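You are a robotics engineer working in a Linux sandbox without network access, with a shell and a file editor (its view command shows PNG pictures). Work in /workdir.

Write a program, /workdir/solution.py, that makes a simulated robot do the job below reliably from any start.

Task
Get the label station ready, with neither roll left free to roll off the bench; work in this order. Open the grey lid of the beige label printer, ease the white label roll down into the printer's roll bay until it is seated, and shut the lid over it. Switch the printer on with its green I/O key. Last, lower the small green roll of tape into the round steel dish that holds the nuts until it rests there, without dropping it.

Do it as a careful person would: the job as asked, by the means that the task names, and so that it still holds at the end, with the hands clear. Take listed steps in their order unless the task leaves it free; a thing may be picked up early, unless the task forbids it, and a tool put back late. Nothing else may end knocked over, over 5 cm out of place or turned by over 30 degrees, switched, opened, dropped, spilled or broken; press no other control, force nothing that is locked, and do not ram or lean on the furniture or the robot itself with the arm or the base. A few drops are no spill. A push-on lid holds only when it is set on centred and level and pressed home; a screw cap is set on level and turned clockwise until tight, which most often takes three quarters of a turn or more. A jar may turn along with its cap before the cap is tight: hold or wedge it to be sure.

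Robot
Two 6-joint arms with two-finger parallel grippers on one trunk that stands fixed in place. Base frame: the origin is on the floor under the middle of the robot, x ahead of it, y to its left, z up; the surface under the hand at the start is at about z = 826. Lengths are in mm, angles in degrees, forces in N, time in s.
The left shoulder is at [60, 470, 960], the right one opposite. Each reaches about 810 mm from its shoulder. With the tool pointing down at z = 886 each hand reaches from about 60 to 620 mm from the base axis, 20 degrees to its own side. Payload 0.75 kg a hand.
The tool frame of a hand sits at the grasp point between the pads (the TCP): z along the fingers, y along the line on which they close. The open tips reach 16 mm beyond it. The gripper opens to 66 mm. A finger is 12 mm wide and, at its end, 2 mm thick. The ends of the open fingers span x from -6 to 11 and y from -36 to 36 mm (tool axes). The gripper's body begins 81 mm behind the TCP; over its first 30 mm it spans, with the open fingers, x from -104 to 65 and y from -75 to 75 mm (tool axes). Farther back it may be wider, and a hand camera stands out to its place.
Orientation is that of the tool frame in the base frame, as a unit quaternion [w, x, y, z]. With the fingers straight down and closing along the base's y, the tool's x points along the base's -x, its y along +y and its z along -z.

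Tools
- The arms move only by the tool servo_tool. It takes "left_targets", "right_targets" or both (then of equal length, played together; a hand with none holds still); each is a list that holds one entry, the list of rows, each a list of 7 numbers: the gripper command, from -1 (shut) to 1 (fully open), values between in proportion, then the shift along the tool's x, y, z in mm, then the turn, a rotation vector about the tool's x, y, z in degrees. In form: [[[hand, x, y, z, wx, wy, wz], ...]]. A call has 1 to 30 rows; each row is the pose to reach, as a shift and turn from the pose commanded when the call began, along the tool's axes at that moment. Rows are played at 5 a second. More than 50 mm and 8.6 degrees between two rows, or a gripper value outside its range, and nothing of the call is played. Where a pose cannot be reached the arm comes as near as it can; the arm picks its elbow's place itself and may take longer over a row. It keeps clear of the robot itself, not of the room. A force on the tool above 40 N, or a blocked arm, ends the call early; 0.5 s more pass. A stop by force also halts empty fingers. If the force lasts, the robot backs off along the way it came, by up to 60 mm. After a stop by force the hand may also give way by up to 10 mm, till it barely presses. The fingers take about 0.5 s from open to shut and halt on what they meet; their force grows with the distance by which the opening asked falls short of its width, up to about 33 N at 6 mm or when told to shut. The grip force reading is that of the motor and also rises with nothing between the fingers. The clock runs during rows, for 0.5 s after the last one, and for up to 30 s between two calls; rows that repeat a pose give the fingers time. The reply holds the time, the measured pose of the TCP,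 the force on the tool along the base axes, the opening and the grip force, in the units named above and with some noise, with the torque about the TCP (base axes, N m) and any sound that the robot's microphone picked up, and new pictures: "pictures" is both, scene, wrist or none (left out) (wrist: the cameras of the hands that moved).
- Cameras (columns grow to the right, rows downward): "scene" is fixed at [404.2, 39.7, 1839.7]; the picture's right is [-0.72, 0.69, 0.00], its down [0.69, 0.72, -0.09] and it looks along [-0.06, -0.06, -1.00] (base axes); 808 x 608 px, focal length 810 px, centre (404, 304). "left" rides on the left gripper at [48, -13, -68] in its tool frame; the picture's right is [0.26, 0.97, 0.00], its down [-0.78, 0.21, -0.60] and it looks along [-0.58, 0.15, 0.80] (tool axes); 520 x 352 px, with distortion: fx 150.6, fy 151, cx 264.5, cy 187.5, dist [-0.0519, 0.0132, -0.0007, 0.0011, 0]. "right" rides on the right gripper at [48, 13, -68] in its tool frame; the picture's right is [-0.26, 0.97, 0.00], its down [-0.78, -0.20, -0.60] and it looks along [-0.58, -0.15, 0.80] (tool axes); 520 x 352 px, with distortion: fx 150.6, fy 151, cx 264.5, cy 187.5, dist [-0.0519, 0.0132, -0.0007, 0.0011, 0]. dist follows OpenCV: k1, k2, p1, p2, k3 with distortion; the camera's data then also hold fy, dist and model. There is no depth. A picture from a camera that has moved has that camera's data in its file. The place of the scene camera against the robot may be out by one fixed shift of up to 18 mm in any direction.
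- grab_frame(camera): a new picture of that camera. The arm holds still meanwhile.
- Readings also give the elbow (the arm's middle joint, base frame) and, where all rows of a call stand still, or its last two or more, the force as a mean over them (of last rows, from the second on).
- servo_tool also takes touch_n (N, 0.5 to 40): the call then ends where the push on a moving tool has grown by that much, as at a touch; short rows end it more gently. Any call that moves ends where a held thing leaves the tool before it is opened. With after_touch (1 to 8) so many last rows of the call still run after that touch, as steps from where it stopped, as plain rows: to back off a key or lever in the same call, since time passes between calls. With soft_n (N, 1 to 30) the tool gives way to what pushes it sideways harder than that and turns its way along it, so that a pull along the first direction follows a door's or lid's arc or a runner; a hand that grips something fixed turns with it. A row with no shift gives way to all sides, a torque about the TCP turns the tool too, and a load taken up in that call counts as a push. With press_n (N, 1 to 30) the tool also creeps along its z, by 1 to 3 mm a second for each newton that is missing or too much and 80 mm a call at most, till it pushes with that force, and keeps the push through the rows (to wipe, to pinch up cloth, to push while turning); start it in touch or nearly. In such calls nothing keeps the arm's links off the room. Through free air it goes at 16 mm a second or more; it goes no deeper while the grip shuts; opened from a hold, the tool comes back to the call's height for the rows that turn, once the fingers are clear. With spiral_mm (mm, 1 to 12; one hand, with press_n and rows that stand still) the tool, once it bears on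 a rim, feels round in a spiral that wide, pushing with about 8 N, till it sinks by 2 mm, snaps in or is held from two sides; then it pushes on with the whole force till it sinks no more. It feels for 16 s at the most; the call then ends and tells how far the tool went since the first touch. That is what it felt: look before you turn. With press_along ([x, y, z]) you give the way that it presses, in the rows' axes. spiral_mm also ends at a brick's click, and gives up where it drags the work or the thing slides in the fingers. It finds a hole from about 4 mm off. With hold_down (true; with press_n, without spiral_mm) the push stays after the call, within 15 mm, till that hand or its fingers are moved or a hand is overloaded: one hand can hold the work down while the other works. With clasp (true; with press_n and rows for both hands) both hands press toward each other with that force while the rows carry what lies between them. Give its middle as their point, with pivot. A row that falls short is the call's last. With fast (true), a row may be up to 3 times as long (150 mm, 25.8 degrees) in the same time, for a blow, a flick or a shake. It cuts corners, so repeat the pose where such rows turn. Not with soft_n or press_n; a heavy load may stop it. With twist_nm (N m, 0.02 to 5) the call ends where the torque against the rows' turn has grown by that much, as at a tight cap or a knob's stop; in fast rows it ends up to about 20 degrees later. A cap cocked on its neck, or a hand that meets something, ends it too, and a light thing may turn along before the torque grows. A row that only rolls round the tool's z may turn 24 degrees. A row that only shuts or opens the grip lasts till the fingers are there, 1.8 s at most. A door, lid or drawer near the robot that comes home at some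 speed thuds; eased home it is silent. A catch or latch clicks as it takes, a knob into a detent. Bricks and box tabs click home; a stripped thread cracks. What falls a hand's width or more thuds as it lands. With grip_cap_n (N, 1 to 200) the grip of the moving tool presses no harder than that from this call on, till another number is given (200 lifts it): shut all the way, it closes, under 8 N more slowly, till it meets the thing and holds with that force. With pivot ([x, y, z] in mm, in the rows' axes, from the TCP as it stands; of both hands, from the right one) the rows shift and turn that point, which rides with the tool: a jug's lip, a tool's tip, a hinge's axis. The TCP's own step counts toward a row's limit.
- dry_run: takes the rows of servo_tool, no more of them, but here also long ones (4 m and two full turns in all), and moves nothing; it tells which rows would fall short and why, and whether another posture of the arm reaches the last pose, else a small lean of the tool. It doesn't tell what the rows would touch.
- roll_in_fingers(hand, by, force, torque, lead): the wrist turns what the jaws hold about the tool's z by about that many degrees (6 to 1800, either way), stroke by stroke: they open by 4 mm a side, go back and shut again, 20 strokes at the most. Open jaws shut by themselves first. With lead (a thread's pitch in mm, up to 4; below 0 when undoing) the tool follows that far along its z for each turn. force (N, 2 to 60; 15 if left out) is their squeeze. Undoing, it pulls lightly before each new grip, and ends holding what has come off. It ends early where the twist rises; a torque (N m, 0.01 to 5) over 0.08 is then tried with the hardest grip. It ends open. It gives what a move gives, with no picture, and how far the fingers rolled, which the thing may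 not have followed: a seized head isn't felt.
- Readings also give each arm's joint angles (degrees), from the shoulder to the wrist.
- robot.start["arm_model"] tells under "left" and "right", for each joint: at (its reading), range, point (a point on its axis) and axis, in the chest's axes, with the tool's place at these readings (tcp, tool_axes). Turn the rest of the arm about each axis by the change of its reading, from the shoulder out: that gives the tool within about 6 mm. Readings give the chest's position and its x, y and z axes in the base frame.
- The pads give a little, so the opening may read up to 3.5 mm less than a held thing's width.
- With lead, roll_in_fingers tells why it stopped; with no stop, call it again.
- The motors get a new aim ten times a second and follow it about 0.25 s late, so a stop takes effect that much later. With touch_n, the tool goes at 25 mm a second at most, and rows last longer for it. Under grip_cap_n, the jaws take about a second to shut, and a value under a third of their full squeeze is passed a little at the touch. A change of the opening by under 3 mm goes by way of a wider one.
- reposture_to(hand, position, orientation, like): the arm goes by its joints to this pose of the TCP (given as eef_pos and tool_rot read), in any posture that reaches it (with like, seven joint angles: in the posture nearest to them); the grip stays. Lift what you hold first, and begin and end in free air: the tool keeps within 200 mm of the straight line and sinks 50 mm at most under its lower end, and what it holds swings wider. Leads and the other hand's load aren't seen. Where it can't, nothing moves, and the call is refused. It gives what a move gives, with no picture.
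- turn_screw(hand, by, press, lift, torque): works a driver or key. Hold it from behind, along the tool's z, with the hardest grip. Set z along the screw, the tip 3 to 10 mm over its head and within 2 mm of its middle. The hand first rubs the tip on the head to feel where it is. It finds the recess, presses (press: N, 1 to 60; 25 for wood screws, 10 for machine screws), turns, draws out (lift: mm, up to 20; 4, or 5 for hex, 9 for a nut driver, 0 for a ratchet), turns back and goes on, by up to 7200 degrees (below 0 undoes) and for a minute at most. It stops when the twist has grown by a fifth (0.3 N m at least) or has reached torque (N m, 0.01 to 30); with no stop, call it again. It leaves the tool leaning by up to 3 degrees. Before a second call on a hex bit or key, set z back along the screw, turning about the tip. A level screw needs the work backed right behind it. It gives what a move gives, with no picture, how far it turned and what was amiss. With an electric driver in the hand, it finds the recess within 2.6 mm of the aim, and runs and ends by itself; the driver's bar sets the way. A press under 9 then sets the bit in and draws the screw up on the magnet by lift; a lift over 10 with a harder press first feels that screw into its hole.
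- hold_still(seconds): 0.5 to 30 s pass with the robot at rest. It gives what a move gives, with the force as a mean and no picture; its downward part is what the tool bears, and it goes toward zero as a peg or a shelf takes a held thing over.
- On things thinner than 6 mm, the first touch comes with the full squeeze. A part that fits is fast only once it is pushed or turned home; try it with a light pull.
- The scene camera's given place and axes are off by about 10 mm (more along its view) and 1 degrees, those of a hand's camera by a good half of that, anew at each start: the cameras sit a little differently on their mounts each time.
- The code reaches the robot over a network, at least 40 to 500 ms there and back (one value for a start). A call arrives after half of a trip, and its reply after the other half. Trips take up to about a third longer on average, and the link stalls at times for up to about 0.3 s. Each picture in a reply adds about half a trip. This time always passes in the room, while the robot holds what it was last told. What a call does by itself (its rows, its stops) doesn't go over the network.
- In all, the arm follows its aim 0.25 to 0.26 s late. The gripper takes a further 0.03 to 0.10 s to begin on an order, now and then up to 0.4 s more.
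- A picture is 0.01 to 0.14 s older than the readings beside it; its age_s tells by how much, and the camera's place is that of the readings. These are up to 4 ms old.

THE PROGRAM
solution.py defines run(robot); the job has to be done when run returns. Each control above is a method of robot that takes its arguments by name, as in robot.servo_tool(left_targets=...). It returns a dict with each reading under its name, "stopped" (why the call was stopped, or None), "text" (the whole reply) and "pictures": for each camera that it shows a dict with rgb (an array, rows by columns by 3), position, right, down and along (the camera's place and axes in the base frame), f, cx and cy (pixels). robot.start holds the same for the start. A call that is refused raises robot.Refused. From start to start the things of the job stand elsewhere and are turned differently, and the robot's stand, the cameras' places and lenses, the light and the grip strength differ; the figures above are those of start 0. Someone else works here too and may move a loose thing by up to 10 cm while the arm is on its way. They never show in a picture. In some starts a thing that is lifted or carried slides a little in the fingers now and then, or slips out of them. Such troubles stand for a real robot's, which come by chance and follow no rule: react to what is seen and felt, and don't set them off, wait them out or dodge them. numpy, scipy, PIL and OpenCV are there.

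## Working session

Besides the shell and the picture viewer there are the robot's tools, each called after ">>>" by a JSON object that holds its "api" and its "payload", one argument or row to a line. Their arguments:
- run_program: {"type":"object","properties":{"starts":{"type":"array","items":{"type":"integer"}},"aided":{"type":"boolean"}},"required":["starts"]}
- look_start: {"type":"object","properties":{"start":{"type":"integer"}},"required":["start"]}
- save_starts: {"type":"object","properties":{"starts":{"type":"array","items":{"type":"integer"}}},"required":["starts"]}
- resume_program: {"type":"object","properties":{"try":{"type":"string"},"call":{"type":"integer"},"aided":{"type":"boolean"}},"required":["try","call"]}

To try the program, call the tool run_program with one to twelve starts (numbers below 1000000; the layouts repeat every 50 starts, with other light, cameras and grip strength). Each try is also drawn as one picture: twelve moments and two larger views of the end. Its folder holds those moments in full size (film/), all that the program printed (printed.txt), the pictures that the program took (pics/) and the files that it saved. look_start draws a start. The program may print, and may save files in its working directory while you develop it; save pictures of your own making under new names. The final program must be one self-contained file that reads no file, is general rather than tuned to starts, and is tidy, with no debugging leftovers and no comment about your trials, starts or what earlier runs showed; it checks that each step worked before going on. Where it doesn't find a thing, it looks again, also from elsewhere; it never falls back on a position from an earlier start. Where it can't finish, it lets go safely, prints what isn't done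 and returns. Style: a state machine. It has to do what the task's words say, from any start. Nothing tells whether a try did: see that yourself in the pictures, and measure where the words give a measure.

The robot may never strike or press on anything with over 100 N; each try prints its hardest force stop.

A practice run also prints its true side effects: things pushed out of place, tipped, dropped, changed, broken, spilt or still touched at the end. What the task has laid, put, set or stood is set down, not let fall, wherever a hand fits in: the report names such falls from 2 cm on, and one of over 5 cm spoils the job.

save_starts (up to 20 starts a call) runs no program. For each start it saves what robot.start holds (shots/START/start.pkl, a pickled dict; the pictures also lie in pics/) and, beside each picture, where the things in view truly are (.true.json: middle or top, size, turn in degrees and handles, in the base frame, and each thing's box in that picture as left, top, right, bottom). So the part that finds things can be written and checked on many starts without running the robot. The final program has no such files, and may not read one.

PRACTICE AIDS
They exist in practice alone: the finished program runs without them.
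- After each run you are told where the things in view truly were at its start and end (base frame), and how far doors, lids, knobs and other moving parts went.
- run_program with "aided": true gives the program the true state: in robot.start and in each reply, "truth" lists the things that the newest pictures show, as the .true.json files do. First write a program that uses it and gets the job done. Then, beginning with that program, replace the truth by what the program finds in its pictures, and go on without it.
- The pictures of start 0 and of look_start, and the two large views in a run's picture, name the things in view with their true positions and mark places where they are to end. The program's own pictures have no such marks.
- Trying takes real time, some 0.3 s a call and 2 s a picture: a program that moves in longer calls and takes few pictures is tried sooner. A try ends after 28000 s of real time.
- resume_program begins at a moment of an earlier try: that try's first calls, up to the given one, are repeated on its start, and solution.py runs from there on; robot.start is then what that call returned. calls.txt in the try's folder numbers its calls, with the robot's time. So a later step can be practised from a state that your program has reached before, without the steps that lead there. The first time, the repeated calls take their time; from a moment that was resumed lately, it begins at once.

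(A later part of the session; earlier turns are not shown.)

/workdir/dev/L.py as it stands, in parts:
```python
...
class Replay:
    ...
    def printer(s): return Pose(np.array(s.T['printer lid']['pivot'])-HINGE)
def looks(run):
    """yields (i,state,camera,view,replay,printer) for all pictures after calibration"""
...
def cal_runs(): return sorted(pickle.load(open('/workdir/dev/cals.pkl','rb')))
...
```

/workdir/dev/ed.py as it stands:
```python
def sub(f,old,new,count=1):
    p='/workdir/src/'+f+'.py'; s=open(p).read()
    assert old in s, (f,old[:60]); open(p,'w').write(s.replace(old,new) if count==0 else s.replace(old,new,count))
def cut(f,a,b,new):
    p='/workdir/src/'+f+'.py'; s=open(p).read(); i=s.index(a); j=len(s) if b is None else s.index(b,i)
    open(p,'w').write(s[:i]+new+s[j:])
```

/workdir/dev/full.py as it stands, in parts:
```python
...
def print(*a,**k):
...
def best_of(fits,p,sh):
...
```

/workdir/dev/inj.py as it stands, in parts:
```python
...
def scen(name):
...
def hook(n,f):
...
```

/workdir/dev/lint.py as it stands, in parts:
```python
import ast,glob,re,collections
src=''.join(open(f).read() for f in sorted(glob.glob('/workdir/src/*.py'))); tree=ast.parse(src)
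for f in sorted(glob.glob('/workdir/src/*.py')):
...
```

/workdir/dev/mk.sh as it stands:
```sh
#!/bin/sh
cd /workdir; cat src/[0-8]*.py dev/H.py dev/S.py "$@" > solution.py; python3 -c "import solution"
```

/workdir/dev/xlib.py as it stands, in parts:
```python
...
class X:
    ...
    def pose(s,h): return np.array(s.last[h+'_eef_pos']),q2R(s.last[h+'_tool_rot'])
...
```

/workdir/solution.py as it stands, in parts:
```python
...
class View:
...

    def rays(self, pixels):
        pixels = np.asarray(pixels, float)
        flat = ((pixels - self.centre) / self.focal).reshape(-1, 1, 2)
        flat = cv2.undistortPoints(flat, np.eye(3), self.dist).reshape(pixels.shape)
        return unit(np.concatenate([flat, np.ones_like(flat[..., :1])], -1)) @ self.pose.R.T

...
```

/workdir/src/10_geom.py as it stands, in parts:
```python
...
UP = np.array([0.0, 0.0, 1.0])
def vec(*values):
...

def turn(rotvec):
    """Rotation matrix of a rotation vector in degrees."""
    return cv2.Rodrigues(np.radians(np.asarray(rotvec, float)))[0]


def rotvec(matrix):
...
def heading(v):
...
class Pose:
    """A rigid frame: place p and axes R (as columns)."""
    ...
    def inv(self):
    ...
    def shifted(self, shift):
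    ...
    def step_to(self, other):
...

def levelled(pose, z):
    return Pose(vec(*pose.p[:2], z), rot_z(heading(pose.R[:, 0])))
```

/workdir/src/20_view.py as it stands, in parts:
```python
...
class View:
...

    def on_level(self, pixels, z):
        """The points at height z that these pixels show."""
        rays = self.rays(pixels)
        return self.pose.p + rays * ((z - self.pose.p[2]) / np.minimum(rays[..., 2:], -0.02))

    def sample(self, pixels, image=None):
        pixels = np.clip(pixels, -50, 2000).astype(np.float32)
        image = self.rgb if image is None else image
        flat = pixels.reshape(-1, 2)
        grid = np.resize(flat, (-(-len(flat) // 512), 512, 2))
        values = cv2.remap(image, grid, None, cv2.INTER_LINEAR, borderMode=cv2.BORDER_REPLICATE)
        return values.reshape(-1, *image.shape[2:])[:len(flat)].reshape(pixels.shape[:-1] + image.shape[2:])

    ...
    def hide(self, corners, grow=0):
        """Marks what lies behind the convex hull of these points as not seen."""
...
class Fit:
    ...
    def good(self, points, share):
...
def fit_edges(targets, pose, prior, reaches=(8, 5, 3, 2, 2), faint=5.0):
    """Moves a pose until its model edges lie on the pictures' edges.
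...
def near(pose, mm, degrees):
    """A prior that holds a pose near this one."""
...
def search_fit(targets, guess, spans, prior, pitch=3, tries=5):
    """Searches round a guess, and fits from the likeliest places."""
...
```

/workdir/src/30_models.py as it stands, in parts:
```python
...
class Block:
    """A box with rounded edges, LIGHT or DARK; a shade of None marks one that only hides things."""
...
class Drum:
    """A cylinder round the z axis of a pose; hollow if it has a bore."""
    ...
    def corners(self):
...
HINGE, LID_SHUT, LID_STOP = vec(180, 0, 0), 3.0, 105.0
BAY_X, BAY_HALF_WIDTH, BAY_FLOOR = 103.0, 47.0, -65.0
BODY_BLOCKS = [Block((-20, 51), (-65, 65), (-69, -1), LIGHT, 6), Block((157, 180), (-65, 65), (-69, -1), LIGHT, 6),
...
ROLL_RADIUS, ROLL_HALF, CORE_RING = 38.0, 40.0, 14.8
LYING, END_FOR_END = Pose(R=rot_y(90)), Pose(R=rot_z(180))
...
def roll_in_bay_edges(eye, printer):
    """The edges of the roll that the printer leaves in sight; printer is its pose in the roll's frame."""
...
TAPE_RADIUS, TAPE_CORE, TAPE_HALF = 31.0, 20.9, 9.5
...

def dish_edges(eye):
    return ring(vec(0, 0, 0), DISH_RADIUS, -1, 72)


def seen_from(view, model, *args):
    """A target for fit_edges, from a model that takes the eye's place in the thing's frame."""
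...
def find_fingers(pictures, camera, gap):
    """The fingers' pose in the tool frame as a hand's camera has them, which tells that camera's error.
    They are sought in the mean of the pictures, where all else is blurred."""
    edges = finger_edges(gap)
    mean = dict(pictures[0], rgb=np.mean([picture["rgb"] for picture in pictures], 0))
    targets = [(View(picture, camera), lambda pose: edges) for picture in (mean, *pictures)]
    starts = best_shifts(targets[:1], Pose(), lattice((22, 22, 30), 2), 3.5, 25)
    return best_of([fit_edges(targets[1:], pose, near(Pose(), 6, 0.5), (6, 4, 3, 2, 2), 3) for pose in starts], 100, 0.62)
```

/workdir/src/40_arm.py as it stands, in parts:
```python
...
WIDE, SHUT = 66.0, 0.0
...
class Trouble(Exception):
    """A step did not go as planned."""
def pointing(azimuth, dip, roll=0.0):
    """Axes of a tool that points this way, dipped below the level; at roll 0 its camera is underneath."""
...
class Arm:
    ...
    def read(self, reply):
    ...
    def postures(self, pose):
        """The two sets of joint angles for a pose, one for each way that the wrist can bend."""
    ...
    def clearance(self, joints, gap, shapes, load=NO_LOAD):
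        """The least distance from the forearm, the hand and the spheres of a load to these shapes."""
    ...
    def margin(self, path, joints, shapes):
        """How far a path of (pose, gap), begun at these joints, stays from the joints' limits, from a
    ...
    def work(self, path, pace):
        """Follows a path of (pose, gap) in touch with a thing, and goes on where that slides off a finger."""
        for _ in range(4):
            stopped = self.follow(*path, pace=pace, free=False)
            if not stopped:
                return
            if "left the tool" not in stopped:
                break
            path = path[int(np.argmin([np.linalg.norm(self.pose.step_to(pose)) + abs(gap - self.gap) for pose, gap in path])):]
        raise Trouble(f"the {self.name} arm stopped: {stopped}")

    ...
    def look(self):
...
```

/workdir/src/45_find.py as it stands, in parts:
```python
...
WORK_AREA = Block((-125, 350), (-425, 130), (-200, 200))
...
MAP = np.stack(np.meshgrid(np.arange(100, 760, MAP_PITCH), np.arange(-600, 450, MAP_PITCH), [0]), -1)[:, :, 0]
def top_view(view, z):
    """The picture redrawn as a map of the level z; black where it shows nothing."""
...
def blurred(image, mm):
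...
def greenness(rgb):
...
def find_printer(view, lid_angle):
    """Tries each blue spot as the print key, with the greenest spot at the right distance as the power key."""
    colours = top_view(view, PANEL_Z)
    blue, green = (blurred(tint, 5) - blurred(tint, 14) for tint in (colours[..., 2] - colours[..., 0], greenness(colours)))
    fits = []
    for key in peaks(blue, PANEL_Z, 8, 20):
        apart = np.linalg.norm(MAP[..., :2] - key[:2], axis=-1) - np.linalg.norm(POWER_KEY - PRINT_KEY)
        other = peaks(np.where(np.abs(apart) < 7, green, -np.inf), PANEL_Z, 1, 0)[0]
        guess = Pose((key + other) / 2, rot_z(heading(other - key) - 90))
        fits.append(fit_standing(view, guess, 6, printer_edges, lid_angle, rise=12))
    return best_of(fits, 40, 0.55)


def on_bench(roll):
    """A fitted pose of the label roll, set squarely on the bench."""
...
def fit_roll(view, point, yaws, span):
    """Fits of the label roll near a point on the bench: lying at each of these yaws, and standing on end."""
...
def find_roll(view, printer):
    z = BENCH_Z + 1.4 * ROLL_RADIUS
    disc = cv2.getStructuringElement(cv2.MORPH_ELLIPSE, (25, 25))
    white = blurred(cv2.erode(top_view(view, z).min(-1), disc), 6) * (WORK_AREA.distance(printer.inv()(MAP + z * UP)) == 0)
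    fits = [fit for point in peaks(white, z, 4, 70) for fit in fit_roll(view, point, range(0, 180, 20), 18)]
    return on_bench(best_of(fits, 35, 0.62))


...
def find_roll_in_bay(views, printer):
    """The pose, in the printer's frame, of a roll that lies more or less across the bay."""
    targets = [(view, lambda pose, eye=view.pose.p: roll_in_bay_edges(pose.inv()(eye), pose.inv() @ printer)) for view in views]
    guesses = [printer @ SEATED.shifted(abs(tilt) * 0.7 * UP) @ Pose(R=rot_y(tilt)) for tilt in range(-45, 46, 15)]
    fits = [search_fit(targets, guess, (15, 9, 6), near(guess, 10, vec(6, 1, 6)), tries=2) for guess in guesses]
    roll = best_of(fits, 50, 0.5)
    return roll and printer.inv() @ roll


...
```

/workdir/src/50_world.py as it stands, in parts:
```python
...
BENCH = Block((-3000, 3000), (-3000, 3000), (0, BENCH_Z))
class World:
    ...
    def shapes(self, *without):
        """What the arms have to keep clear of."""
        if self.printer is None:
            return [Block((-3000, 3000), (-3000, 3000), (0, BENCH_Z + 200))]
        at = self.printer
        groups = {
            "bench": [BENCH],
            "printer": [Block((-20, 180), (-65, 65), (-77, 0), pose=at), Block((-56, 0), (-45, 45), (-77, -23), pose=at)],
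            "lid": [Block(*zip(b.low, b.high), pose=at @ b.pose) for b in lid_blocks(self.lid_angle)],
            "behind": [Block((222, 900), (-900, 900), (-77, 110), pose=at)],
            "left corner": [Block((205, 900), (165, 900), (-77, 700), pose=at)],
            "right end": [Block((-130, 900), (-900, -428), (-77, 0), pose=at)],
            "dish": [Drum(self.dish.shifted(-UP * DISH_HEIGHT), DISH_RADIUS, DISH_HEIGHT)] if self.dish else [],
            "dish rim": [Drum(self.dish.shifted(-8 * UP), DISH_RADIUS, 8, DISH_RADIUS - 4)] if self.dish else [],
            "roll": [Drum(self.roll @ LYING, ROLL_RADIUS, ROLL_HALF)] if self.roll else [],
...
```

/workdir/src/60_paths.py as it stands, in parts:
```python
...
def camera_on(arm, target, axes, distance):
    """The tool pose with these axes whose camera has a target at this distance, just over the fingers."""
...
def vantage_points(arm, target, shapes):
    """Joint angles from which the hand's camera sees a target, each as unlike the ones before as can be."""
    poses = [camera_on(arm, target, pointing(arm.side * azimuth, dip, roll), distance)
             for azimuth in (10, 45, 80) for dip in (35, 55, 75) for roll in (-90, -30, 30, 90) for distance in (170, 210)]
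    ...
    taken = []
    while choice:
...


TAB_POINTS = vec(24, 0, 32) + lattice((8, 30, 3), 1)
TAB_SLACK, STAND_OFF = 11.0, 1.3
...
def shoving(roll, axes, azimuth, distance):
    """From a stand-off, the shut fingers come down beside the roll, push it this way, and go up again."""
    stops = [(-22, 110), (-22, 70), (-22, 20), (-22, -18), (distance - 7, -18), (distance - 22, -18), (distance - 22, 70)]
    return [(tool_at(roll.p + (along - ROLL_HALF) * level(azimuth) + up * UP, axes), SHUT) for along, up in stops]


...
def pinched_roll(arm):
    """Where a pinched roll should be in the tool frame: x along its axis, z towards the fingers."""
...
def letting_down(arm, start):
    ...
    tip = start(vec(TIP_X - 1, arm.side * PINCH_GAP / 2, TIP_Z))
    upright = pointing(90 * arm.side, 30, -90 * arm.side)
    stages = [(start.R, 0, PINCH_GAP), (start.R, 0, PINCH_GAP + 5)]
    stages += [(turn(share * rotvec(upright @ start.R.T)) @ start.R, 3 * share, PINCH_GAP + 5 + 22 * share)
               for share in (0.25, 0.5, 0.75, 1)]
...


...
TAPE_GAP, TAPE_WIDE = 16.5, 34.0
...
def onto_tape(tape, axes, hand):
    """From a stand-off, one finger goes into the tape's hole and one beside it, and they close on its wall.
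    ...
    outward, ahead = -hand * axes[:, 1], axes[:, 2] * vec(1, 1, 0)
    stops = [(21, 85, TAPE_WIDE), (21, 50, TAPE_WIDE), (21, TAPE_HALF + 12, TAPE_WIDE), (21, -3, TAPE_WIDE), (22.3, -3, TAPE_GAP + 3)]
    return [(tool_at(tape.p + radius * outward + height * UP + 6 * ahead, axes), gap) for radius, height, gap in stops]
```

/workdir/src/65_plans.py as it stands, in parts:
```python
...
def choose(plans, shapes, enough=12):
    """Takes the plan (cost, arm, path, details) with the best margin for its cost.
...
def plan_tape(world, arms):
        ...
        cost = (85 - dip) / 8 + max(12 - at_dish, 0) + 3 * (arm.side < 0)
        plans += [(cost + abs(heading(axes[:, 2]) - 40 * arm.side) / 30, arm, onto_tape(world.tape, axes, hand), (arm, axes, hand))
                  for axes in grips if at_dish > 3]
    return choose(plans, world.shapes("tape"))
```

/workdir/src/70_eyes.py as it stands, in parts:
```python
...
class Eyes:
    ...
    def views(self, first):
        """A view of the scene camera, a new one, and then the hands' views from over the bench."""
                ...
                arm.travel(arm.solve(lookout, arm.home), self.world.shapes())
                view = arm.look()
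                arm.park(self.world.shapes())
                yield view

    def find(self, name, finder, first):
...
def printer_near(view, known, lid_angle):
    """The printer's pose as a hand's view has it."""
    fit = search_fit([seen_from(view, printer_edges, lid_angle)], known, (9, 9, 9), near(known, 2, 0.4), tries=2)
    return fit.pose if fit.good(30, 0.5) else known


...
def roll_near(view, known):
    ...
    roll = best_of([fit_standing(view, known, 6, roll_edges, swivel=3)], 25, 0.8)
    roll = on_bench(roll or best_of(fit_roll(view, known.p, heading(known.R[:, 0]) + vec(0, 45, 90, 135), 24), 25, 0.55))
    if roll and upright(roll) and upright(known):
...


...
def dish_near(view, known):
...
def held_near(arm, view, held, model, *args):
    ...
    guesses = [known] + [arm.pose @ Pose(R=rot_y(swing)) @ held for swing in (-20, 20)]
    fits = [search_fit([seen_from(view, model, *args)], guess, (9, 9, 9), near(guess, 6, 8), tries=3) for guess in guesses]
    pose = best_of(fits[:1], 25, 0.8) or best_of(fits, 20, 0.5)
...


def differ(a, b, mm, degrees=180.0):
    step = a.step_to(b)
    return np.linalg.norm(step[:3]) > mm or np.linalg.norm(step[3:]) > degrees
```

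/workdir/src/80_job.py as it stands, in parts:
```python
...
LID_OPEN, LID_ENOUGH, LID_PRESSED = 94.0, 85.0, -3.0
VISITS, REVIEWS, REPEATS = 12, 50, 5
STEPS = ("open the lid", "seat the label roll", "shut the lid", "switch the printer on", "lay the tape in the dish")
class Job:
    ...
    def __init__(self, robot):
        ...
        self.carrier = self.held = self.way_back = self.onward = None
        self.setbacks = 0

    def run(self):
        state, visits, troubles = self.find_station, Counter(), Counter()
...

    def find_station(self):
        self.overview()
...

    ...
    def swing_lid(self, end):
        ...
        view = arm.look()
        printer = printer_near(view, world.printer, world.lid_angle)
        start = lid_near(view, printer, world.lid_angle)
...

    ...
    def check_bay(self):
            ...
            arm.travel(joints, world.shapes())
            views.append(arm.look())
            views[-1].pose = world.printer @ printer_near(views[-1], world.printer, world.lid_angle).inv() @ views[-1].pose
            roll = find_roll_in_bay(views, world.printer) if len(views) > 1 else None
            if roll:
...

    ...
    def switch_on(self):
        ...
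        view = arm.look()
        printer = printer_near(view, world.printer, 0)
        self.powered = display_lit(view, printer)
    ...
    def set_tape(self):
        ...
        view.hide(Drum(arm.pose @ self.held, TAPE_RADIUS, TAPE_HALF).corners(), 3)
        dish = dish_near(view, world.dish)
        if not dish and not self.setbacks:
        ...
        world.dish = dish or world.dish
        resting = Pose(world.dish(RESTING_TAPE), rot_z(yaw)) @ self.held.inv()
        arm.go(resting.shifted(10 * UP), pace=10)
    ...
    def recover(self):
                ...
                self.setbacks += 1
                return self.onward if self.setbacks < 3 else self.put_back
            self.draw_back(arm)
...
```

```bash
cd /workdir; cat > dev/t54.py <<'E'
exec(open('dev/L.py').read())
from multiprocessing import Pool
cv2.setNumThreads(1)
def one(run):
    o=[]
    for i,s,cam,v,rp,P in looks(run):
        if cam=='left' and s in('open_lid','shut_lid','seat_roll','check_bay','switch_on'):
            a=rp.T['printer lid']['now']; TP=rp.printer()
            if s=='seat_roll':
                t=rp.T['label roll']; arm=rp.arms['left']; v.hide(Drum(arm.pose@pinched_roll(arm)@LYING,ROLL_RADIUS+3,ROLL_HALF+3).corners(),3)
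            r=[]
            for sh in (vec(0,0,0),vec(30,-20,0),vec(-20,-50,0),vec(10,60,0)):
                k=P.shifted(sh); f=search_fit([seen_from(v, printer_edges, a)], k, (9, 9, 9), near(k, 2, 0.4), tries=2); r.append((f.fitting,f.tried))
            o.append((s,run,i,round(a),r))
    return o
R=sum(Pool(2).map(one,[r for r in cal_runs() if r>='020']),[])
for s in ('open_lid','shut_lid','seat_roll','check_bay','switch_on'):
  for op in (0,1):
    x=[r for r in R if r[0]==s and (r[3]>20)==op]
    if not x: continue
    print(s,op,len(x),'right',sorted((round(r[4][0][0]/max(r[4][0][1],1),2),r[4][0][0]) for r in x)[:5],'wrong',sorted((round(a/max(b,1),2),a) for r in x for a,b in r[4][1:])[::-1][:4])
E
time python dev/t54.py
```

```text
open_lid 0 19 right [(0.8, 101), (0.81, 96), (0.81, 96), (0.81, 103), (0.82, 93)] wrong [(0.39, 49), (0.37, 46), (0.36, 26), (0.34, 49)]
open_lid 1 11 right [(0.0, 0), (0.0, 0), (0.0, 0), (0.0, 0), (0.0, 0)] wrong [(0.0, 0), (0.0, 0), (0.0, 0), (0.0, 0)]
shut_lid 1 18 right [(0.0, 0), (0.0, 0), (0.0, 0), (0.0, 0), (0.0, 0)] wrong [(0.0, 0), (0.0, 0), (0.0, 0), (0.0, 0)]
seat_roll 1 17 right [(0.67, 24), (0.71, 50), (0.75, 30), (0.82, 27), (0.82, 37)] wrong [(0.76, 19), (0.66, 41), (0.63, 27), (0.57, 38)]
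check_bay 1 38 right [(0.68, 144), (0.71, 132), (0.73, 173), (0.75, 142), (0.75, 164)] wrong [(0.4, 78), (0.39, 79), (0.38, 78), (0.38, 74)]
switch_on 0 18 right [(0.9, 170), (0.9, 170), (0.91, 164), (0.91, 170), (0.92, 141)] wrong [(0.47, 47), (0.47, 39), (0.44, 32), (0.38, 45)]
real	0m40.711s
user	1m14.875s
sys	0m2.463s
```

```bash
cd /workdir; python - <<'E'
exec(open('dev/ed.py').read())
import glob,re
sub('10_geom','''def turn(rotvec):
    """Rotation matrix of a rotation vector in degrees."""
    return cv2.Rodrigues(np.radians(np.asarray(rotvec, float)))[0]''','''def turn(vector):
    """Rotation matrix of a rotation vector in degrees."""
    return cv2.Rodrigues(np.radians(np.asarray(vector, float)))[0]''')
sub('10_geom','''def levelled(pose, z):''','''def differ(a, b, mm, degrees=180.0):
    step = a.step_to(b)
    return np.linalg.norm(step[:3]) > mm or np.linalg.norm(step[3:]) > degrees


def levelled(pose, z):''')
cut('70_eyes','\n\ndef differ',None,'')
cut('20_view','    def on_level','    def sample','')
sub('30_models','BAY_X, BAY_HALF_WIDTH, BAY_FLOOR = 103.0, 47.0, -65.0','BAY_X, BAY_FLOOR = 103.0, -65.0')
sub('30_models','''    return best_of([fit_edges(targets[1:], pose, near(Pose(), 6, 0.5), (6, 4, 3, 2, 2), 3) for pose in starts], 100, 0.62)''','''    fits = [fit_edges(targets[1:], pose, near(Pose(), 6, 0.5), (6, 4, 3, 2, 2), 3) for pose in starts]
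    return best_of(fits, 100, 0.62)''')
sub('30_models','def dish_edges(eye):','def dish_edges(_eye):')
sub('40_arm','''            path = path[int(np.argmin([np.linalg.norm(self.pose.step_to(pose)) + abs(gap - self.gap) for pose, gap in path])):]''','''            misses = [np.linalg.norm(self.pose.step_to(pose)) + abs(gap - self.gap) for pose, gap in path]
            path = path[int(np.argmin(misses)):]''')
sub('45_find','''    blue, green = (blurred(tint, 5) - blurred(tint, 14) for tint in (colours[..., 2] - colours[..., 0], greenness(colours)))''','''    tints = colours[..., 2] - colours[..., 0], greenness(colours)
    blue, green = (blurred(tint, 5) - blurred(tint, 14) for tint in tints)''')
sub('45_find','''    white = blurred(cv2.erode(top_view(view, z).min(-1), disc), 6) * (WORK_AREA.distance(printer.inv()(MAP + z * UP)) == 0)''','''    on_the_bench = WORK_AREA.distance(printer.inv()(MAP + z * UP)) == 0
    white = blurred(cv2.erode(top_view(view, z).min(-1), disc), 6) * on_the_bench''')
sub('45_find','''    targets = [(view, lambda pose, eye=view.pose.p: roll_in_bay_edges(pose.inv()(eye), pose.inv() @ printer)) for view in views]''','''    targets = [(view, lambda pose, eye=view.pose.p: roll_in_bay_edges(pose.inv()(eye), pose.inv() @ printer))
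               for view in views]''')
sub('50_world','''Block((-20, 180), (-65, 65), (-77, 0), pose=at), Block((-56''','''Block((-20, 180), (-65, 65), (-77, 0), pose=at),
                        Block((-56''')
cut('60_paths','    poses = [camera_on','TAB_POINTS','''    sides = product((10, 45, 80), (35, 55, 75), (-90, -30, 30, 90), (170, 210))
    poses = [camera_on(arm, target, pointing(arm.side * azimuth, dip, twist), distance)
             for azimuth, dip, twist, distance in sides]
    choice = [q for pose in poses for q in arm.postures(pose)
              if arm.margin([(pose, WIDE)], q, [BENCH]) > 12 and arm.clearance(q, WIDE, shapes) > 45]
    taken, unlike = [], [-np.abs(q - arm.joints).sum() for q in choice]
    while choice:
        taken.append(choice.pop(int(np.argmax(unlike))))
        yield taken[-1]
        unlike = [min(np.abs(q - other).clip(0, 100).sum() for other in taken) for q in choice]


''')
sub('60_paths','''    stops = [(-22, 110), (-22, 70), (-22, 20), (-22, -18), (distance - 7, -18), (distance - 22, -18), (distance - 22, 70)]''','''    stops = [(-22, 110), (-22, 70), (-22, 20), (-22, -18),
             (distance - 7, -18), (distance - 22, -18), (distance - 22, 70)]''')
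sub('60_paths','''(21, TAPE_HALF + 12, TAPE_WIDE), (21, -3''','''(21, TAPE_HALF + 12, TAPE_WIDE),
             (21, -3''')
sub('60_paths','upright = pointing(90','dipped = pointing(90'); sub('60_paths','rotvec(upright @','rotvec(dipped @')
cut('65_plans','        plans += [(cost + abs(heading','    return choose(plans, world.shapes("tape"))','''        for axes in grips if at_dish > 3 else ():
            askew = abs(heading(axes[:, 2]) - 40 * arm.side)
            plans.append((cost + askew / 30, arm, onto_tape(world.tape, axes, hand), (arm, axes, hand)))
''')
sub('70_eyes','''    roll = on_bench(roll or best_of(fit_roll(view, known.p, heading(known.R[:, 0]) + vec(0, 45, 90, 135), 24), 25, 0.55))''','''    yaws = heading(known.R[:, 0]) + vec(0, 45, 90, 135)
    roll = on_bench(roll or best_of(fit_roll(view, known.p, yaws, 24), 25, 0.55))''')
sub('70_eyes','''    fits = [search_fit([seen_from(view, model, *args)], guess, (9, 9, 9), near(guess, 6, 8), tries=3) for guess in guesses]''','''    target = seen_from(view, model, *args)
    fits = [search_fit([target], guess, (9, 9, 9), near(guess, 6, 8), tries=3) for guess in guesses]''')
sub('70_eyes','''    """The printer's pose as a hand's view has it."""''','''    """The printer's pose as a hand's view has it: the known one if too little of it is in sight to tell,
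    and None if it is not there."""''')
sub('70_eyes','''    return fit.pose if fit.good(30, 0.5) else known
''','''    if fit.good(30, 0.5):
        return fit.pose
    return known if fit.tried < 80 else None
''')
sub('80_job','VISITS, REVIEWS, REPEATS = 12, 50, 5','VISITS, REVIEWS, REPEATS, SETBACKS = 12, 50, 5, 3')
sub('80_job','        self.setbacks = 0\n\n','        self.setbacks, self.missed = 0, set()\n\n')
sub('80_job','self.setbacks < 3','self.setbacks < SETBACKS')
sub('80_job','''    def find_station(self):''','''    def confirm(self, name, seen, known):
        """The pose in which a hand has seen a thing. The first time that it does not show where it was,
        any load is put back and it is looked for again; from then on the scene camera's word stands."""
        if not seen and name not in self.missed:
            self.missed.add(name)
            self.setbacks = SETBACKS
            raise Trouble(f"the {name} is not where it was")
        return seen or known

    def printer_in(self, view):
        world = self.world
        return self.confirm("printer", printer_near(view, world.printer, world.lid_angle), world.printer)

    def find_station(self):''')
sub('80_job','printer = printer_near(view, world.printer, world.lid_angle)','printer = self.printer_in(view)',0)
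sub('80_job','printer = printer_near(view, world.printer, 0)','printer = self.printer_in(view)')
sub('80_job','''            views.append(arm.look())
            views[-1].pose = world.printer @ printer_near(views[-1], world.printer, world.lid_angle).inv() @ views[-1].pose
''','''            view = arm.look()
            view.pose = world.printer @ self.printer_in(view).inv() @ view.pose
            views.append(view)
''')
cut('80_job','        dish = dish_near(view, world.dish)','        resting = Pose','''        world.dish = self.confirm("dish", dish_near(view, world.dish), world.dish)
''')
fs=sorted(glob.glob('src/*.py'))
for f in fs:
    s=re.sub(r'\n{4,}','\n\n\n',open(f).read().strip('\n'))+'\n'
    s=re.sub(r'(# -{60,} .*)\n+(def|class) ',r'\1\n\n\n\2 ',s)
    open(f,'w').write(('' if f==fs[0] else '\n\n')+s)
E
sed -i 's/k.step_to(r),.err.,true_printer().step_to(r) if T else ..))/r and k.step_to(r),"err",r and true_printer().step_to(r) if T else ""))/' dev/full.py; grep -n "printer_near" dev/full.py src/*.py; grep -n on_level dev/*.py | head -3; python dev/lint.py; cat dev/inj.py dev/scen.py
```

```text
dev/full.py:46:wrapf('printer_near',lambda r,v,k,l:say('  printer_near',r and k.step_to(r),"err",r and true_printer().step_to(r) if T else ""))
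src/70_eyes.py:88:def printer_near(view, known, lid_angle):
src/80_job.py:65:        return self.confirm("printer", printer_near(view, world.printer, world.lid_angle), world.printer)
unused top ['run'] twice []
unused methods ['rays']
unused attrs set()
dish_edges unused {'_eye'} shadows 
undefined set()
blank runs []
LAYOUTS={(345.0, -96.0): 0, (237.0, -71.0): 1, (330.0, -30.0): 2, (295.0, -93.0): 3, (259.0, -82.0): 4, (302.0, -61.0): 5, (326.0, -22.0): 6, (397.0, -234.0): 7, (285.0, -104.0): 8, (354.0, -152.0): 9, (350.0, -60.0): 10, (391.0, -76.0): 11, (343.0, -84.0): 12, (276.0, -38.0): 13, (304.0, -169.0): 14, (353.0, -132.0): 15, (339.0, -29.0): 16, (236.0, -65.0): 17, (285.0, -162.0): 18, (353.0, -167.0): 19}
# fault injection for practice: SCEN maps layout -> scenario
ONCE=set()
def scen(name):
    if SCEN.get(LAYOUT[0])==name and name not in ONCE: ONCE.add(name); say('>> inject',name); return True
LAYOUT=[None]
_init=Job.__init__
def init(self,robot): LAYOUT[0]=LAYOUTS.get(tuple(T['label roll']['centre'][:2])); _init(self,robot)
Job.__init__=init
def hook(n,f):
    old=getattr(Job,n)
    def g(self): return f(self) or old(self)
    g.__name__=n; setattr(Job,n,g)
def drop(job):
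    a=job.carrier; a.grip(45,wait=4); a.follow(a.pose.shifted(-30*a.pose.R[:,2]),pace=30,free=False); a.grip(SHUT,wait=3); say('>> dropped',status())
def fr(job):
    global plan_shove
    for name,quarters in(('shove side',1),('shove axial',0)):
        if scen(name):
            _s=shoving
            def only(roll,axes,az,d):
                p=_s(roll,axes,az,d); bad=round((az-heading(roll.R[:,0]))/90)%2!=quarters or d<50
                return [(x.shifted(-300*UP*bad),g) for x,g in p]
            globals()['shoving']=only
            return job.shove_roll
hook('fetch_roll',fr)
def sr(job):
    a,w=job.carrier,job.world
    if scen('drop roll'):
        a.grip(60,wait=3); a.follow(a.pose.shifted(-50*a.pose.R[:,2]),pace=25,free=False); a.grip(SHUT,wait=3); say('>> dropped',status())
    if SCEN.get(LAYOUT[0])=='stuck' and len(ONCE)<3: ONCE.add(len(ONCE)); raise Trouble('injected')
    if scen('stand roll'):
        p=a.pose@job.held; best=None
        for yaw in range(0,360,20):
            t=Pose(vec(*p.p[:2],BENCH_Z+41),rot_z(yaw)@rot_y(90))@job.held.inv()
            m,q=a.rate([(t.shifted(45*UP),29),(t,45)],w.shapes())
            sc=min(m,12)-np.abs(q-a.joints).sum()/100
            if not best or sc>best[0]: best=sc,q,t
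        a.travel(best[1],w.shapes()); a.go(best[2],pace=6,free=False)
        job.let_go([(best[2].shifted(-a.side*3*best[2].R[:,1]+r*UP),40) for r in (0,60)],5); say('>> stood',status()); return job.review
    for name,tilt,y,z in(('lodge 42',42,-2,12),('lodge 22',22,-3,4)):
        if scen(name):
            t=w.printer@Pose([BAY_X-7,y,z],rot_z(-90)@rot_y(tilt))@job.held.inv()
            m,q=a.rate([(t.shifted(60*UP),29),(t,45)],w.shapes('printer')); a.travel(q,w.shapes()); a.go(t,pace=5,free=False)
            o=t.shifted(-a.side*2*t.R[:,1])
            job.let_go([(o,38),(o.shifted(-25*t.R[:,2]),42),(o.shifted(-45*t.R[:,2]+20*UP),50)],4); say('>> lodged',status()); return job.check_bay
hook('seat_roll',sr); hook('lay_roll',sr)
def st(job):
    if scen('drop tape'): drop(job)
    if scen('dish off'): job.world.dish=job.world.dish.shifted(vec(-45,-40,0))
hook('set_tape',st)
SCEN={10:'shove side',4:'shove axial',6:'drop roll',12:'stuck'}
```

```bash
cd /workdir; python - <<'E'
exec(open('dev/ed.py').read())
cut('20_view','    def rays','    def sample','')
E
python dev/lint.py
cat >> dev/inj.py <<'E'
def so(job):
    if scen('printer off'): job.world.printer=job.world.printer.shifted(vec(-20,45,0))
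hook('switch_on',so)
E
echo "SCEN={1:'dish off',3:'lodge 22',5:'drop tape',8:'printer off',9:'lodge 42'}" > dev/scen.py; dev/mk.sh dev/full.py dev/inj.py dev/scen.py; wc -l solution.py
```

```text
unused top ['run'] twice []
unused methods []
unused attrs set()
dish_edges unused {'_eye'} shadows 
undefined set()
blank runs []
2003 solution.py
```

>>> {"api": "run_program", "payload": {
  "starts": [57,200,101,103,105,108,109],
  "aided": true
}}

```text
start 57: the program ran to its end; ended at 349 s after 156 calls; force stops 0; side effects: none; picture: runs/027_start57/film.png
truly, at the start (base frame, mm): printer lid middle [507.0, 45.0, 928.0], turned to -0.0 degrees (shut 0.0, open 105.0); label roll middle [397.0, -234.0, 864.0], turned -24.0 degrees; printer power key middle [405.0, 85.0, 901.0], slid to -0.0 (shut 0.0, open 2.0); insulating tape middle [523.0, -292.0, 835.0], turned -97.0 degrees; parts dish top [540.0, -160.0, 840.0], turned -90.0 degrees; print key middle [405.0, 5.0, 901.0], slid to -0.0 (shut 0.0, open 2.0); nut middle [510.0, -172.0, 844.0], turned 25.0 degrees; nut middle [538.0, -163.0, 844.0], turned 2.0 degrees; nut middle [544.0, -191.0, 844.0], turned -90.0 degrees; nut middle [532.0, -130.0, 844.0], turned -21.0 degrees; steel parts dish middle [540.0, -160.0, 847.0], turned -90.0 degrees; nut middle [566.0, -176.0, 844.0], turned -67.0 degrees; nut middle [570.0, -149.0, 844.0], turned -44.0 degrees; label printer middle [467.0, 45.0, 864.0], turned -90.0 degrees
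truly, at the end (base frame, mm): printer lid middle [507.0, 45.0, 928.0], turned to -0.0 degrees (shut 0.0, open 105.0); printer's roll bay top [508.0, 45.0, 838.0], turned -90.0 degrees; printer power key middle [405.0, 85.0, 901.0], slid to -0.0 (shut 0.0, open 2.0); insulating tape middle [543.0, -160.0, 857.0], turned -102.0 degrees; parts dish top [540.0, -160.0, 840.0], turned -90.0 degrees; scale power key middle [372.0, -610.0, 869.0], slid to -0.0 (shut 0.0, open 2.0); tare key middle [372.0, -650.0, 869.0], slid to -0.0 (shut 0.0, open 2.0); parts scale middle [475.0, -535.0, 863.0], turned -90.0 degrees
truly, parts that move: printer lid turns from 0 (shut) to 105 (open) degrees: -0 at the start, -0 to 92.7 on the way, -0 at the end; printer power key slides from 0 (shut) to 2 (open) mm: -0 at the start, -0 to 1.5 on the way, -0 at the end; print key slides from 0 (shut) to 2 (open) mm: -0 at the start, -0 to -0 on the way, -0 at the end; scale power key slides from 0 (shut) to 2 (open) mm: -0 at the start, -0 to -0 on the way, -0 at the end; tare key slides from 0 (shut) to 2 (open) mm: -0 at the start, -0 to -0 on the way, -0 at the end; left bench drawer slides from 0 (shut) to 360 (open) mm: 0 at the start, 0 to 0 on the way, 0 at the end; scanner trigger slides from 0 (shut) to 4 (open) mm: -0 at the start, -0 to -0 on the way, -0 at the end
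The label station is ready.
find_station open_lid fetch_roll lay_roll fetch_roll seat_roll check_bay shut_lid switch_on fetch_tape set_tape cpu 77

start 200: the program ran to its end; ended at 357 s after 157 calls; force stops 0; side effects: none; picture: runs/027_start200/film.png
truly, at the start (base frame, mm): printer lid middle [507.0, 45.0, 928.0], turned to -0.0 degrees (shut 0.0, open 105.0); label roll middle [345.0, -96.0, 864.0], turned -116.0 degrees; printer power key middle [405.0, 85.0, 901.0], slid to -0.0 (shut 0.0, open 2.0); insulating tape middle [364.0, -301.0, 835.0], turned 36.0 degrees; parts dish top [540.0, -160.0, 840.0], turned -90.0 degrees; print key middle [405.0, 5.0, 901.0], slid to -0.0 (shut 0.0, open 2.0); nut middle [510.0, -172.0, 844.0], turned 25.0 degrees; nut middle [532.0, -130.0, 844.0], turned -21.0 degrees; nut middle [538.0, -163.0, 844.0], turned 2.0 degrees; nut middle [544.0, -191.0, 844.0], turned -90.0 degrees; steel parts dish middle [540.0, -160.0, 847.0], turned -90.0 degrees; nut middle [566.0, -176.0, 844.0], turned -67.0 degrees; label printer middle [467.0, 45.0, 864.0], turned -90.0 degrees; nut middle [570.0, -149.0, 844.0], turned -44.0 degrees
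truly, at the end (base frame, mm): printer lid middle [507.0, 45.0, 928.0], turned to -0.0 degrees (shut 0.0, open 105.0); printer's roll bay top [508.0, 45.0, 838.0], turned -90.0 degrees; printer power key middle [405.0, 85.0, 901.0], slid to -0.0 (shut 0.0, open 2.0); insulating tape middle [541.0, -158.0, 857.0], turned 37.0 degrees; parts dish top [540.0, -160.0, 840.0], turned -90.0 degrees; scale power key middle [372.0, -610.0, 869.0], slid to -0.0 (shut 0.0, open 2.0); tare key middle [372.0, -650.0, 869.0], slid to -0.0 (shut 0.0, open 2.0); parts scale middle [475.0, -535.0, 863.0], turned -90.0 degrees
truly, parts that move: printer lid turns from 0 (shut) to 105 (open) degrees: -0 at the start, -0 to 92.7 on the way, -0 at the end; printer power key slides from 0 (shut) to 2 (open) mm: -0 at the start, -0 to 1.5 on the way, -0 at the end; print key slides from 0 (shut) to 2 (open) mm: -0 at the start, -0 to -0 on the way, -0 at the end; scale power key slides from 0 (shut) to 2 (open) mm: -0 at the start, -0 to -0 on the way, -0 at the end; tare key slides from 0 (shut) to 2 (open) mm: -0 at the start, -0 to -0 on the way, -0 at the end; scanner trigger slides from 0 (shut) to 4 (open) mm: -0 at the start, -0 to -0 on the way, -0 at the end; left bench drawer slides from 0 (shut) to 360 (open) mm: 0 at the start, 0 to 0 on the way, 0 at the end; right bench drawer slides from 0 (shut) to 360 (open) mm: 0 at the start, 0 to 0 on the way, 0 at the end
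The label station is ready.
find_station open_lid fetch_roll lay_roll fetch_roll seat_roll check_bay shut_lid switch_on fetch_tape set_tape cpu 80

start 101: the program ran to its end; ended at 348 s after 173 calls; force stops 0; side effects: none; picture: runs/027_start101/film.png
truly, at the start (base frame, mm): printer lid middle [407.0, 145.0, 928.0], turned to -0.0 degrees (shut 0.0, open 105.0); label roll middle [237.0, -71.0, 864.0], turned -94.0 degrees; printer power key middle [305.0, 185.0, 901.0], slid to -0.0 (shut 0.0, open 2.0); insulating tape middle [298.0, -167.0, 835.0], turned -158.0 degrees; parts dish top [440.0, -60.0, 840.0], turned -90.0 degrees; print key middle [305.0, 105.0, 901.0], slid to -0.0 (shut 0.0, open 2.0); label printer middle [367.0, 145.0, 864.0], turned -90.0 degrees; nut middle [410.0, -72.0, 844.0], turned 25.0 degrees; nut middle [438.0, -63.0, 844.0], turned 2.0 degrees; nut middle [444.0, -91.0, 844.0], turned -90.0 degrees; nut middle [432.0, -30.0, 844.0], turned -21.0 degrees; label printer plug middle [535.0, 313.0, 906.0], turned 0.0 degrees; steel parts dish middle [440.0, -60.0, 847.0], turned -90.0 degrees; nut middle [466.0, -76.0, 844.0], turned -67.0 degrees; nut middle [470.0, -49.0, 844.0], turned -44.0 degrees; label printer cord middle [509.0, 237.0, 836.0]
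truly, at the end (base frame, mm): printer lid middle [407.0, 145.0, 928.0], turned to -0.0 degrees (shut 0.0, open 105.0); printer power key middle [305.0, 185.0, 901.0], slid to -0.0 (shut 0.0, open 2.0); insulating tape middle [441.0, -59.0, 857.0], turned -163.0 degrees; parts dish top [440.0, -60.0, 840.0], turned -90.0 degrees; scale power key middle [272.0, -510.0, 869.0], slid to -0.0 (shut 0.0, open 2.0); tare key middle [272.0, -550.0, 869.0], slid to -0.0 (shut 0.0, open 2.0); parts scale middle [375.0, -435.0, 863.0], turned -90.0 degrees; label printer plug middle [535.0, 313.0, 906.0], turned 0.0 degrees
truly, parts that move: printer lid turns from 0 (shut) to 105 (open) degrees: -0 at the start, -0 to 93.4 on the way, -0 at the end; printer power key slides from 0 (shut) to 2 (open) mm: -0 at the start, -0 to 1.5 on the way, -0 at the end; print key slides from 0 (shut) to 2 (open) mm: -0 at the start, -0 to -0 on the way, -0 at the end; scale power key slides from 0 (shut) to 2 (open) mm: -0 at the start, -0 to -0 on the way, -0 at the end; tare key slides from 0 (shut) to 2 (open) mm: -0 at the start, -0 to -0 on the way, -0 at the end; scanner trigger slides from 0 (shut) to 4 (open) mm: -0 at the start, -0 to -0 on the way, -0 at the end; left bench drawer slides from 0 (shut) to 360 (open) mm: 0 at the start, 0 to 0 on the way, 0 at the end
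set_tape: the dish is not where it was
A thing is not where it was; looking again.
The label station is ready.
find_station open_lid fetch_roll seat_roll check_bay shut_lid switch_on fetch_tape set_tape recover put_back fetch_tape fetch_tape set_tape cpu 88

start 103: the program ran to its end; ended at 298 s after 142 calls; force stops 0; side effects: none; picture: runs/027_start103/film.png
truly, at the start (base frame, mm): printer lid middle [457.0, 95.0, 928.0], turned to -0.0 degrees (shut 0.0, open 105.0); label roll middle [295.0, -93.0, 864.0], turned -61.0 degrees; printer power key middle [355.0, 135.0, 901.0], slid to -0.0 (shut 0.0, open 2.0); insulating tape middle [441.0, -248.0, 835.0], turned -43.0 degrees; parts dish top [490.0, -110.0, 840.0], turned -90.0 degrees; print key middle [355.0, 55.0, 901.0], slid to -0.0 (shut 0.0, open 2.0); label printer middle [417.0, 95.0, 864.0], turned -90.0 degrees; nut middle [460.0, -122.0, 844.0], turned 25.0 degrees; nut middle [494.0, -141.0, 844.0], turned -90.0 degrees; nut middle [488.0, -113.0, 844.0], turned 2.0 degrees; nut middle [482.0, -80.0, 844.0], turned -21.0 degrees; steel parts dish middle [490.0, -110.0, 847.0], turned -90.0 degrees; nut middle [516.0, -126.0, 844.0], turned -67.0 degrees; nut middle [520.0, -99.0, 844.0], turned -44.0 degrees; barcode scanner middle [638.0, -40.0, 922.0], turned -90.0 degrees; label printer plug middle [585.0, 263.0, 906.0], turned 0.0 degrees
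truly, at the end (base frame, mm): printer lid middle [457.0, 95.0, 928.0], turned to -0.0 degrees (shut 0.0, open 105.0); printer's roll bay top [458.0, 95.0, 838.0], turned -90.0 degrees; printer power key middle [355.0, 135.0, 901.0], slid to -0.0 (shut 0.0, open 2.0); insulating tape middle [491.0, -110.0, 857.0], turned -45.0 degrees; parts dish top [490.0, -110.0, 840.0], turned -90.0 degrees; scale power key middle [322.0, -560.0, 869.0], slid to -0.0 (shut 0.0, open 2.0); tare key middle [322.0, -600.0, 869.0], slid to -0.0 (shut 0.0, open 2.0); parts scale middle [425.0, -485.0, 863.0], turned -90.0 degrees
truly, parts that move: printer lid turns from 0 (shut) to 105 (open) degrees: -0 at the start, -0 to 95.1 on the way, -0 at the end; printer power key slides from 0 (shut) to 2 (open) mm: -0 at the start, -0 to 1.5 on the way, -0 at the end; print key slides from 0 (shut) to 2 (open) mm: -0 at the start, -0 to -0 on the way, -0 at the end; scale power key slides from 0 (shut) to 2 (open) mm: -0 at the start, -0 to -0 on the way, -0 at the end; tare key slides from 0 (shut) to 2 (open) mm: -0 at the start, -0 to -0 on the way, -0 at the end; scanner trigger slides from 0 (shut) to 4 (open) mm: -0 at the start, -0 to -0 on the way, -0 at the end; left bench drawer slides from 0 (shut) to 360 (open) mm: 0 at the start, 0 to 0 on the way, 0 at the end
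The label station is ready.
find_station open_lid fetch_roll check_bay shut_lid switch_on fetch_tape set_tape cpu 73

start 105: the program ran to its end; ended at 389 s after 192 calls; force stops 0; side effects: none; picture: runs/027_start105/film.png
truly, at the start (base frame, mm): printer lid middle [457.0, 95.0, 928.0], turned to -0.0 degrees (shut 0.0, open 105.0); label roll middle [302.0, -61.0, 864.0], turned 110.0 degrees; printer power key middle [355.0, 135.0, 901.0], slid to -0.0 (shut 0.0, open 2.0); insulating tape middle [296.0, -225.0, 835.0], turned 122.0 degrees; parts dish top [490.0, -110.0, 840.0], turned -90.0 degrees; print key middle [355.0, 55.0, 901.0], slid to -0.0 (shut 0.0, open 2.0); label printer middle [417.0, 95.0, 864.0], turned -90.0 degrees; nut middle [460.0, -122.0, 844.0], turned 25.0 degrees; nut middle [482.0, -80.0, 844.0], turned -21.0 degrees; nut middle [488.0, -113.0, 844.0], turned 2.0 degrees; nut middle [494.0, -141.0, 844.0], turned -90.0 degrees; steel parts dish middle [490.0, -110.0, 847.0], turned -90.0 degrees; nut middle [516.0, -126.0, 844.0], turned -67.0 degrees; nut middle [520.0, -99.0, 844.0], turned -44.0 degrees; label printer plug middle [585.0, 263.0, 906.0], turned 0.0 degrees; label printer cord middle [559.0, 187.0, 836.0]
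truly, at the end (base frame, mm): printer lid middle [457.0, 95.0, 928.0], turned to -0.0 degrees (shut 0.0, open 105.0); printer's roll bay top [458.0, 95.0, 838.0], turned -90.0 degrees; printer power key middle [355.0, 135.0, 901.0], slid to -0.0 (shut 0.0, open 2.0); insulating tape middle [491.0, -109.0, 857.0], turned 117.0 degrees; parts dish top [490.0, -110.0, 840.0], turned -90.0 degrees; scale power key middle [322.0, -560.0, 869.0], slid to -0.0 (shut 0.0, open 2.0); tare key middle [322.0, -600.0, 869.0], slid to -0.0 (shut 0.0, open 2.0); parts scale middle [425.0, -485.0, 863.0], turned -90.0 degrees
truly, parts that move: printer lid turns from 0 (shut) to 105 (open) degrees: -0 at the start, -0 to 93.3 on the way, -0 at the end; printer power key slides from 0 (shut) to 2 (open) mm: -0 at the start, -0 to 1.5 on the way, -0 at the end; print key slides from 0 (shut) to 2 (open) mm: -0 at the start, -0 to -0 on the way, -0 at the end; scale power key slides from 0 (shut) to 2 (open) mm: -0 at the start, -0 to -0 on the way, -0 at the end; tare key slides from 0 (shut) to 2 (open) mm: -0 at the start, -0 to -0 on the way, -0 at the end; scanner trigger slides from 0 (shut) to 4 (open) mm: -0 at the start, -0 to -0 on the way, -0 at the end; left bench drawer slides from 0 (shut) to 360 (open) mm: 0 at the start, 0 to 0 on the way, 0 at the end
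set_tape: the load has slipped out of the fingers
The label station is ready.
find_station open_lid fetch_roll lay_roll fetch_roll seat_roll check_bay shut_lid switch_on fetch_tape set_tape recover fetch_tape set_tape cpu 87

start 108: the program ran to its end; ended at 358 s after 143 calls; force stops 0; side effects: none; picture: runs/027_start108/film.png
truly, at the start (base frame, mm): printer lid middle [457.0, 145.0, 928.0], turned to -0.0 degrees (shut 0.0, open 105.0); label roll middle [285.0, -104.0, 864.0], turned 87.0 degrees; printer power key middle [355.0, 185.0, 901.0], slid to -0.0 (shut 0.0, open 2.0); insulating tape middle [531.0, -227.0, 835.0], turned -105.0 degrees; parts dish top [490.0, -60.0, 840.0], turned -90.0 degrees; print key middle [355.0, 105.0, 901.0], slid to -0.0 (shut 0.0, open 2.0); label printer middle [417.0, 145.0, 864.0], turned -90.0 degrees; nut middle [460.0, -72.0, 844.0], turned 25.0 degrees; nut middle [488.0, -63.0, 844.0], turned 2.0 degrees; nut middle [482.0, -30.0, 844.0], turned -21.0 degrees; nut middle [494.0, -91.0, 844.0], turned -90.0 degrees; steel parts dish middle [490.0, -60.0, 847.0], turned -90.0 degrees; nut middle [516.0, -76.0, 844.0], turned -67.0 degrees; nut middle [520.0, -49.0, 844.0], turned -44.0 degrees
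truly, at the end (base frame, mm): printer lid middle [457.0, 145.0, 928.0], turned to -0.0 degrees (shut 0.0, open 105.0); printer's roll bay top [458.0, 145.0, 838.0], turned -90.0 degrees; printer power key middle [355.0, 185.0, 901.0], slid to -0.0 (shut 0.0, open 2.0); insulating tape middle [490.0, -59.0, 857.0], turned -106.0 degrees; parts dish top [490.0, -60.0, 840.0], turned -90.0 degrees; scale power key middle [322.0, -510.0, 869.0], slid to -0.0 (shut 0.0, open 2.0); tare key middle [322.0, -550.0, 869.0], slid to -0.0 (shut 0.0, open 2.0); parts scale middle [425.0, -435.0, 863.0], turned -90.0 degrees
truly, parts that move: printer lid turns from 0 (shut) to 105 (open) degrees: -0 at the start, -0 to 93.5 on the way, -0 at the end; printer power key slides from 0 (shut) to 2 (open) mm: -0 at the start, -0 to 1.5 on the way, -0 at the end; print key slides from 0 (shut) to 2 (open) mm: -0 at the start, -0 to -0 on the way, -0 at the end; scale power key slides from 0 (shut) to 2 (open) mm: -0 at the start, -0 to -0 on the way, -0 at the end; tare key slides from 0 (shut) to 2 (open) mm: -0 at the start, -0 to -0 on the way, -0 at the end; scanner trigger slides from 0 (shut) to 4 (open) mm: -0 at the start, -0 to -0 on the way, -0 at the end; left bench drawer slides from 0 (shut) to 360 (open) mm: 0 at the start, 0 to 0 on the way, 0 at the end
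switch_on: the printer is not where it was
The label station is ready.
find_station open_lid fetch_roll seat_roll check_bay shut_lid switch_on recover switch_on fetch_tape set_tape cpu 79

start 109: the program ran to its end; ended at 326 s after 161 calls; force stops 0; side effects: none; picture: runs/027_start109/film.png
truly, at the start (base frame, mm): printer lid middle [457.0, 45.0, 928.0], turned to -0.0 degrees (shut 0.0, open 105.0); label roll middle [354.0, -152.0, 864.0], turned 15.0 degrees; printer power key middle [355.0, 85.0, 901.0], slid to -0.0 (shut 0.0, open 2.0); insulating tape middle [328.0, -307.0, 835.0], turned -130.0 degrees; parts dish top [490.0, -160.0, 840.0], turned -90.0 degrees; print key middle [355.0, 5.0, 901.0], slid to -0.0 (shut 0.0, open 2.0); nut middle [460.0, -172.0, 844.0], turned 25.0 degrees; nut middle [488.0, -163.0, 844.0], turned 2.0 degrees; nut middle [482.0, -130.0, 844.0], turned -21.0 degrees; nut middle [494.0, -191.0, 844.0], turned -90.0 degrees; steel parts dish middle [490.0, -160.0, 847.0], turned -90.0 degrees; nut middle [516.0, -176.0, 844.0], turned -67.0 degrees; nut middle [520.0, -149.0, 844.0], turned -44.0 degrees; label printer middle [417.0, 45.0, 864.0], turned -90.0 degrees; barcode scanner middle [638.0, -90.0, 922.0], turned -90.0 degrees
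truly, at the end (base frame, mm): printer lid middle [457.0, 45.0, 928.0], turned to -0.0 degrees (shut 0.0, open 105.0); printer's roll bay top [458.0, 45.0, 838.0], turned -90.0 degrees; printer power key middle [355.0, 85.0, 901.0], slid to -0.0 (shut 0.0, open 2.0); insulating tape middle [491.0, -161.0, 857.0], turned -132.0 degrees; parts dish top [490.0, -160.0, 840.0], turned -90.0 degrees; scale power key middle [322.0, -610.0, 869.0], slid to -0.0 (shut 0.0, open 2.0); tare key middle [322.0, -650.0, 869.0], slid to -0.0 (shut 0.0, open 2.0); parts scale middle [425.0, -535.0, 863.0], turned -90.0 degrees
truly, parts that move: printer lid turns from 0 (shut) to 105 (open) degrees: -0 at the start, -0 to 93.6 on the way, -0 at the end; printer power key slides from 0 (shut) to 2 (open) mm: -0 at the start, -0 to 1.5 on the way, -0 at the end; print key slides from 0 (shut) to 2 (open) mm: -0 at the start, -0 to -0 on the way, -0 at the end; scale power key slides from 0 (shut) to 2 (open) mm: -0 at the start, -0 to -0 on the way, -0 at the end; tare key slides from 0 (shut) to 2 (open) mm: -0 at the start, -0 to -0 on the way, -0 at the end; scanner trigger slides from 0 (shut) to 4 (open) mm: -0 at the start, -0 to -0 on the way, -0 at the end; left bench drawer slides from 0 (shut) to 360 (open) mm: 0 at the start, 0 to 0 on the way, 0 at the end; right bench drawer slides from 0 (shut) to 360 (open) mm: 0 at the start, 0 to 0 on the way, 0 at the end
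lay_roll: the right arm has no clear way
The label station is ready.
find_station open_lid fetch_roll recover lay_roll fetch_roll seat_roll check_bay shut_lid switch_on fetch_tape set_tape cpu 80
```

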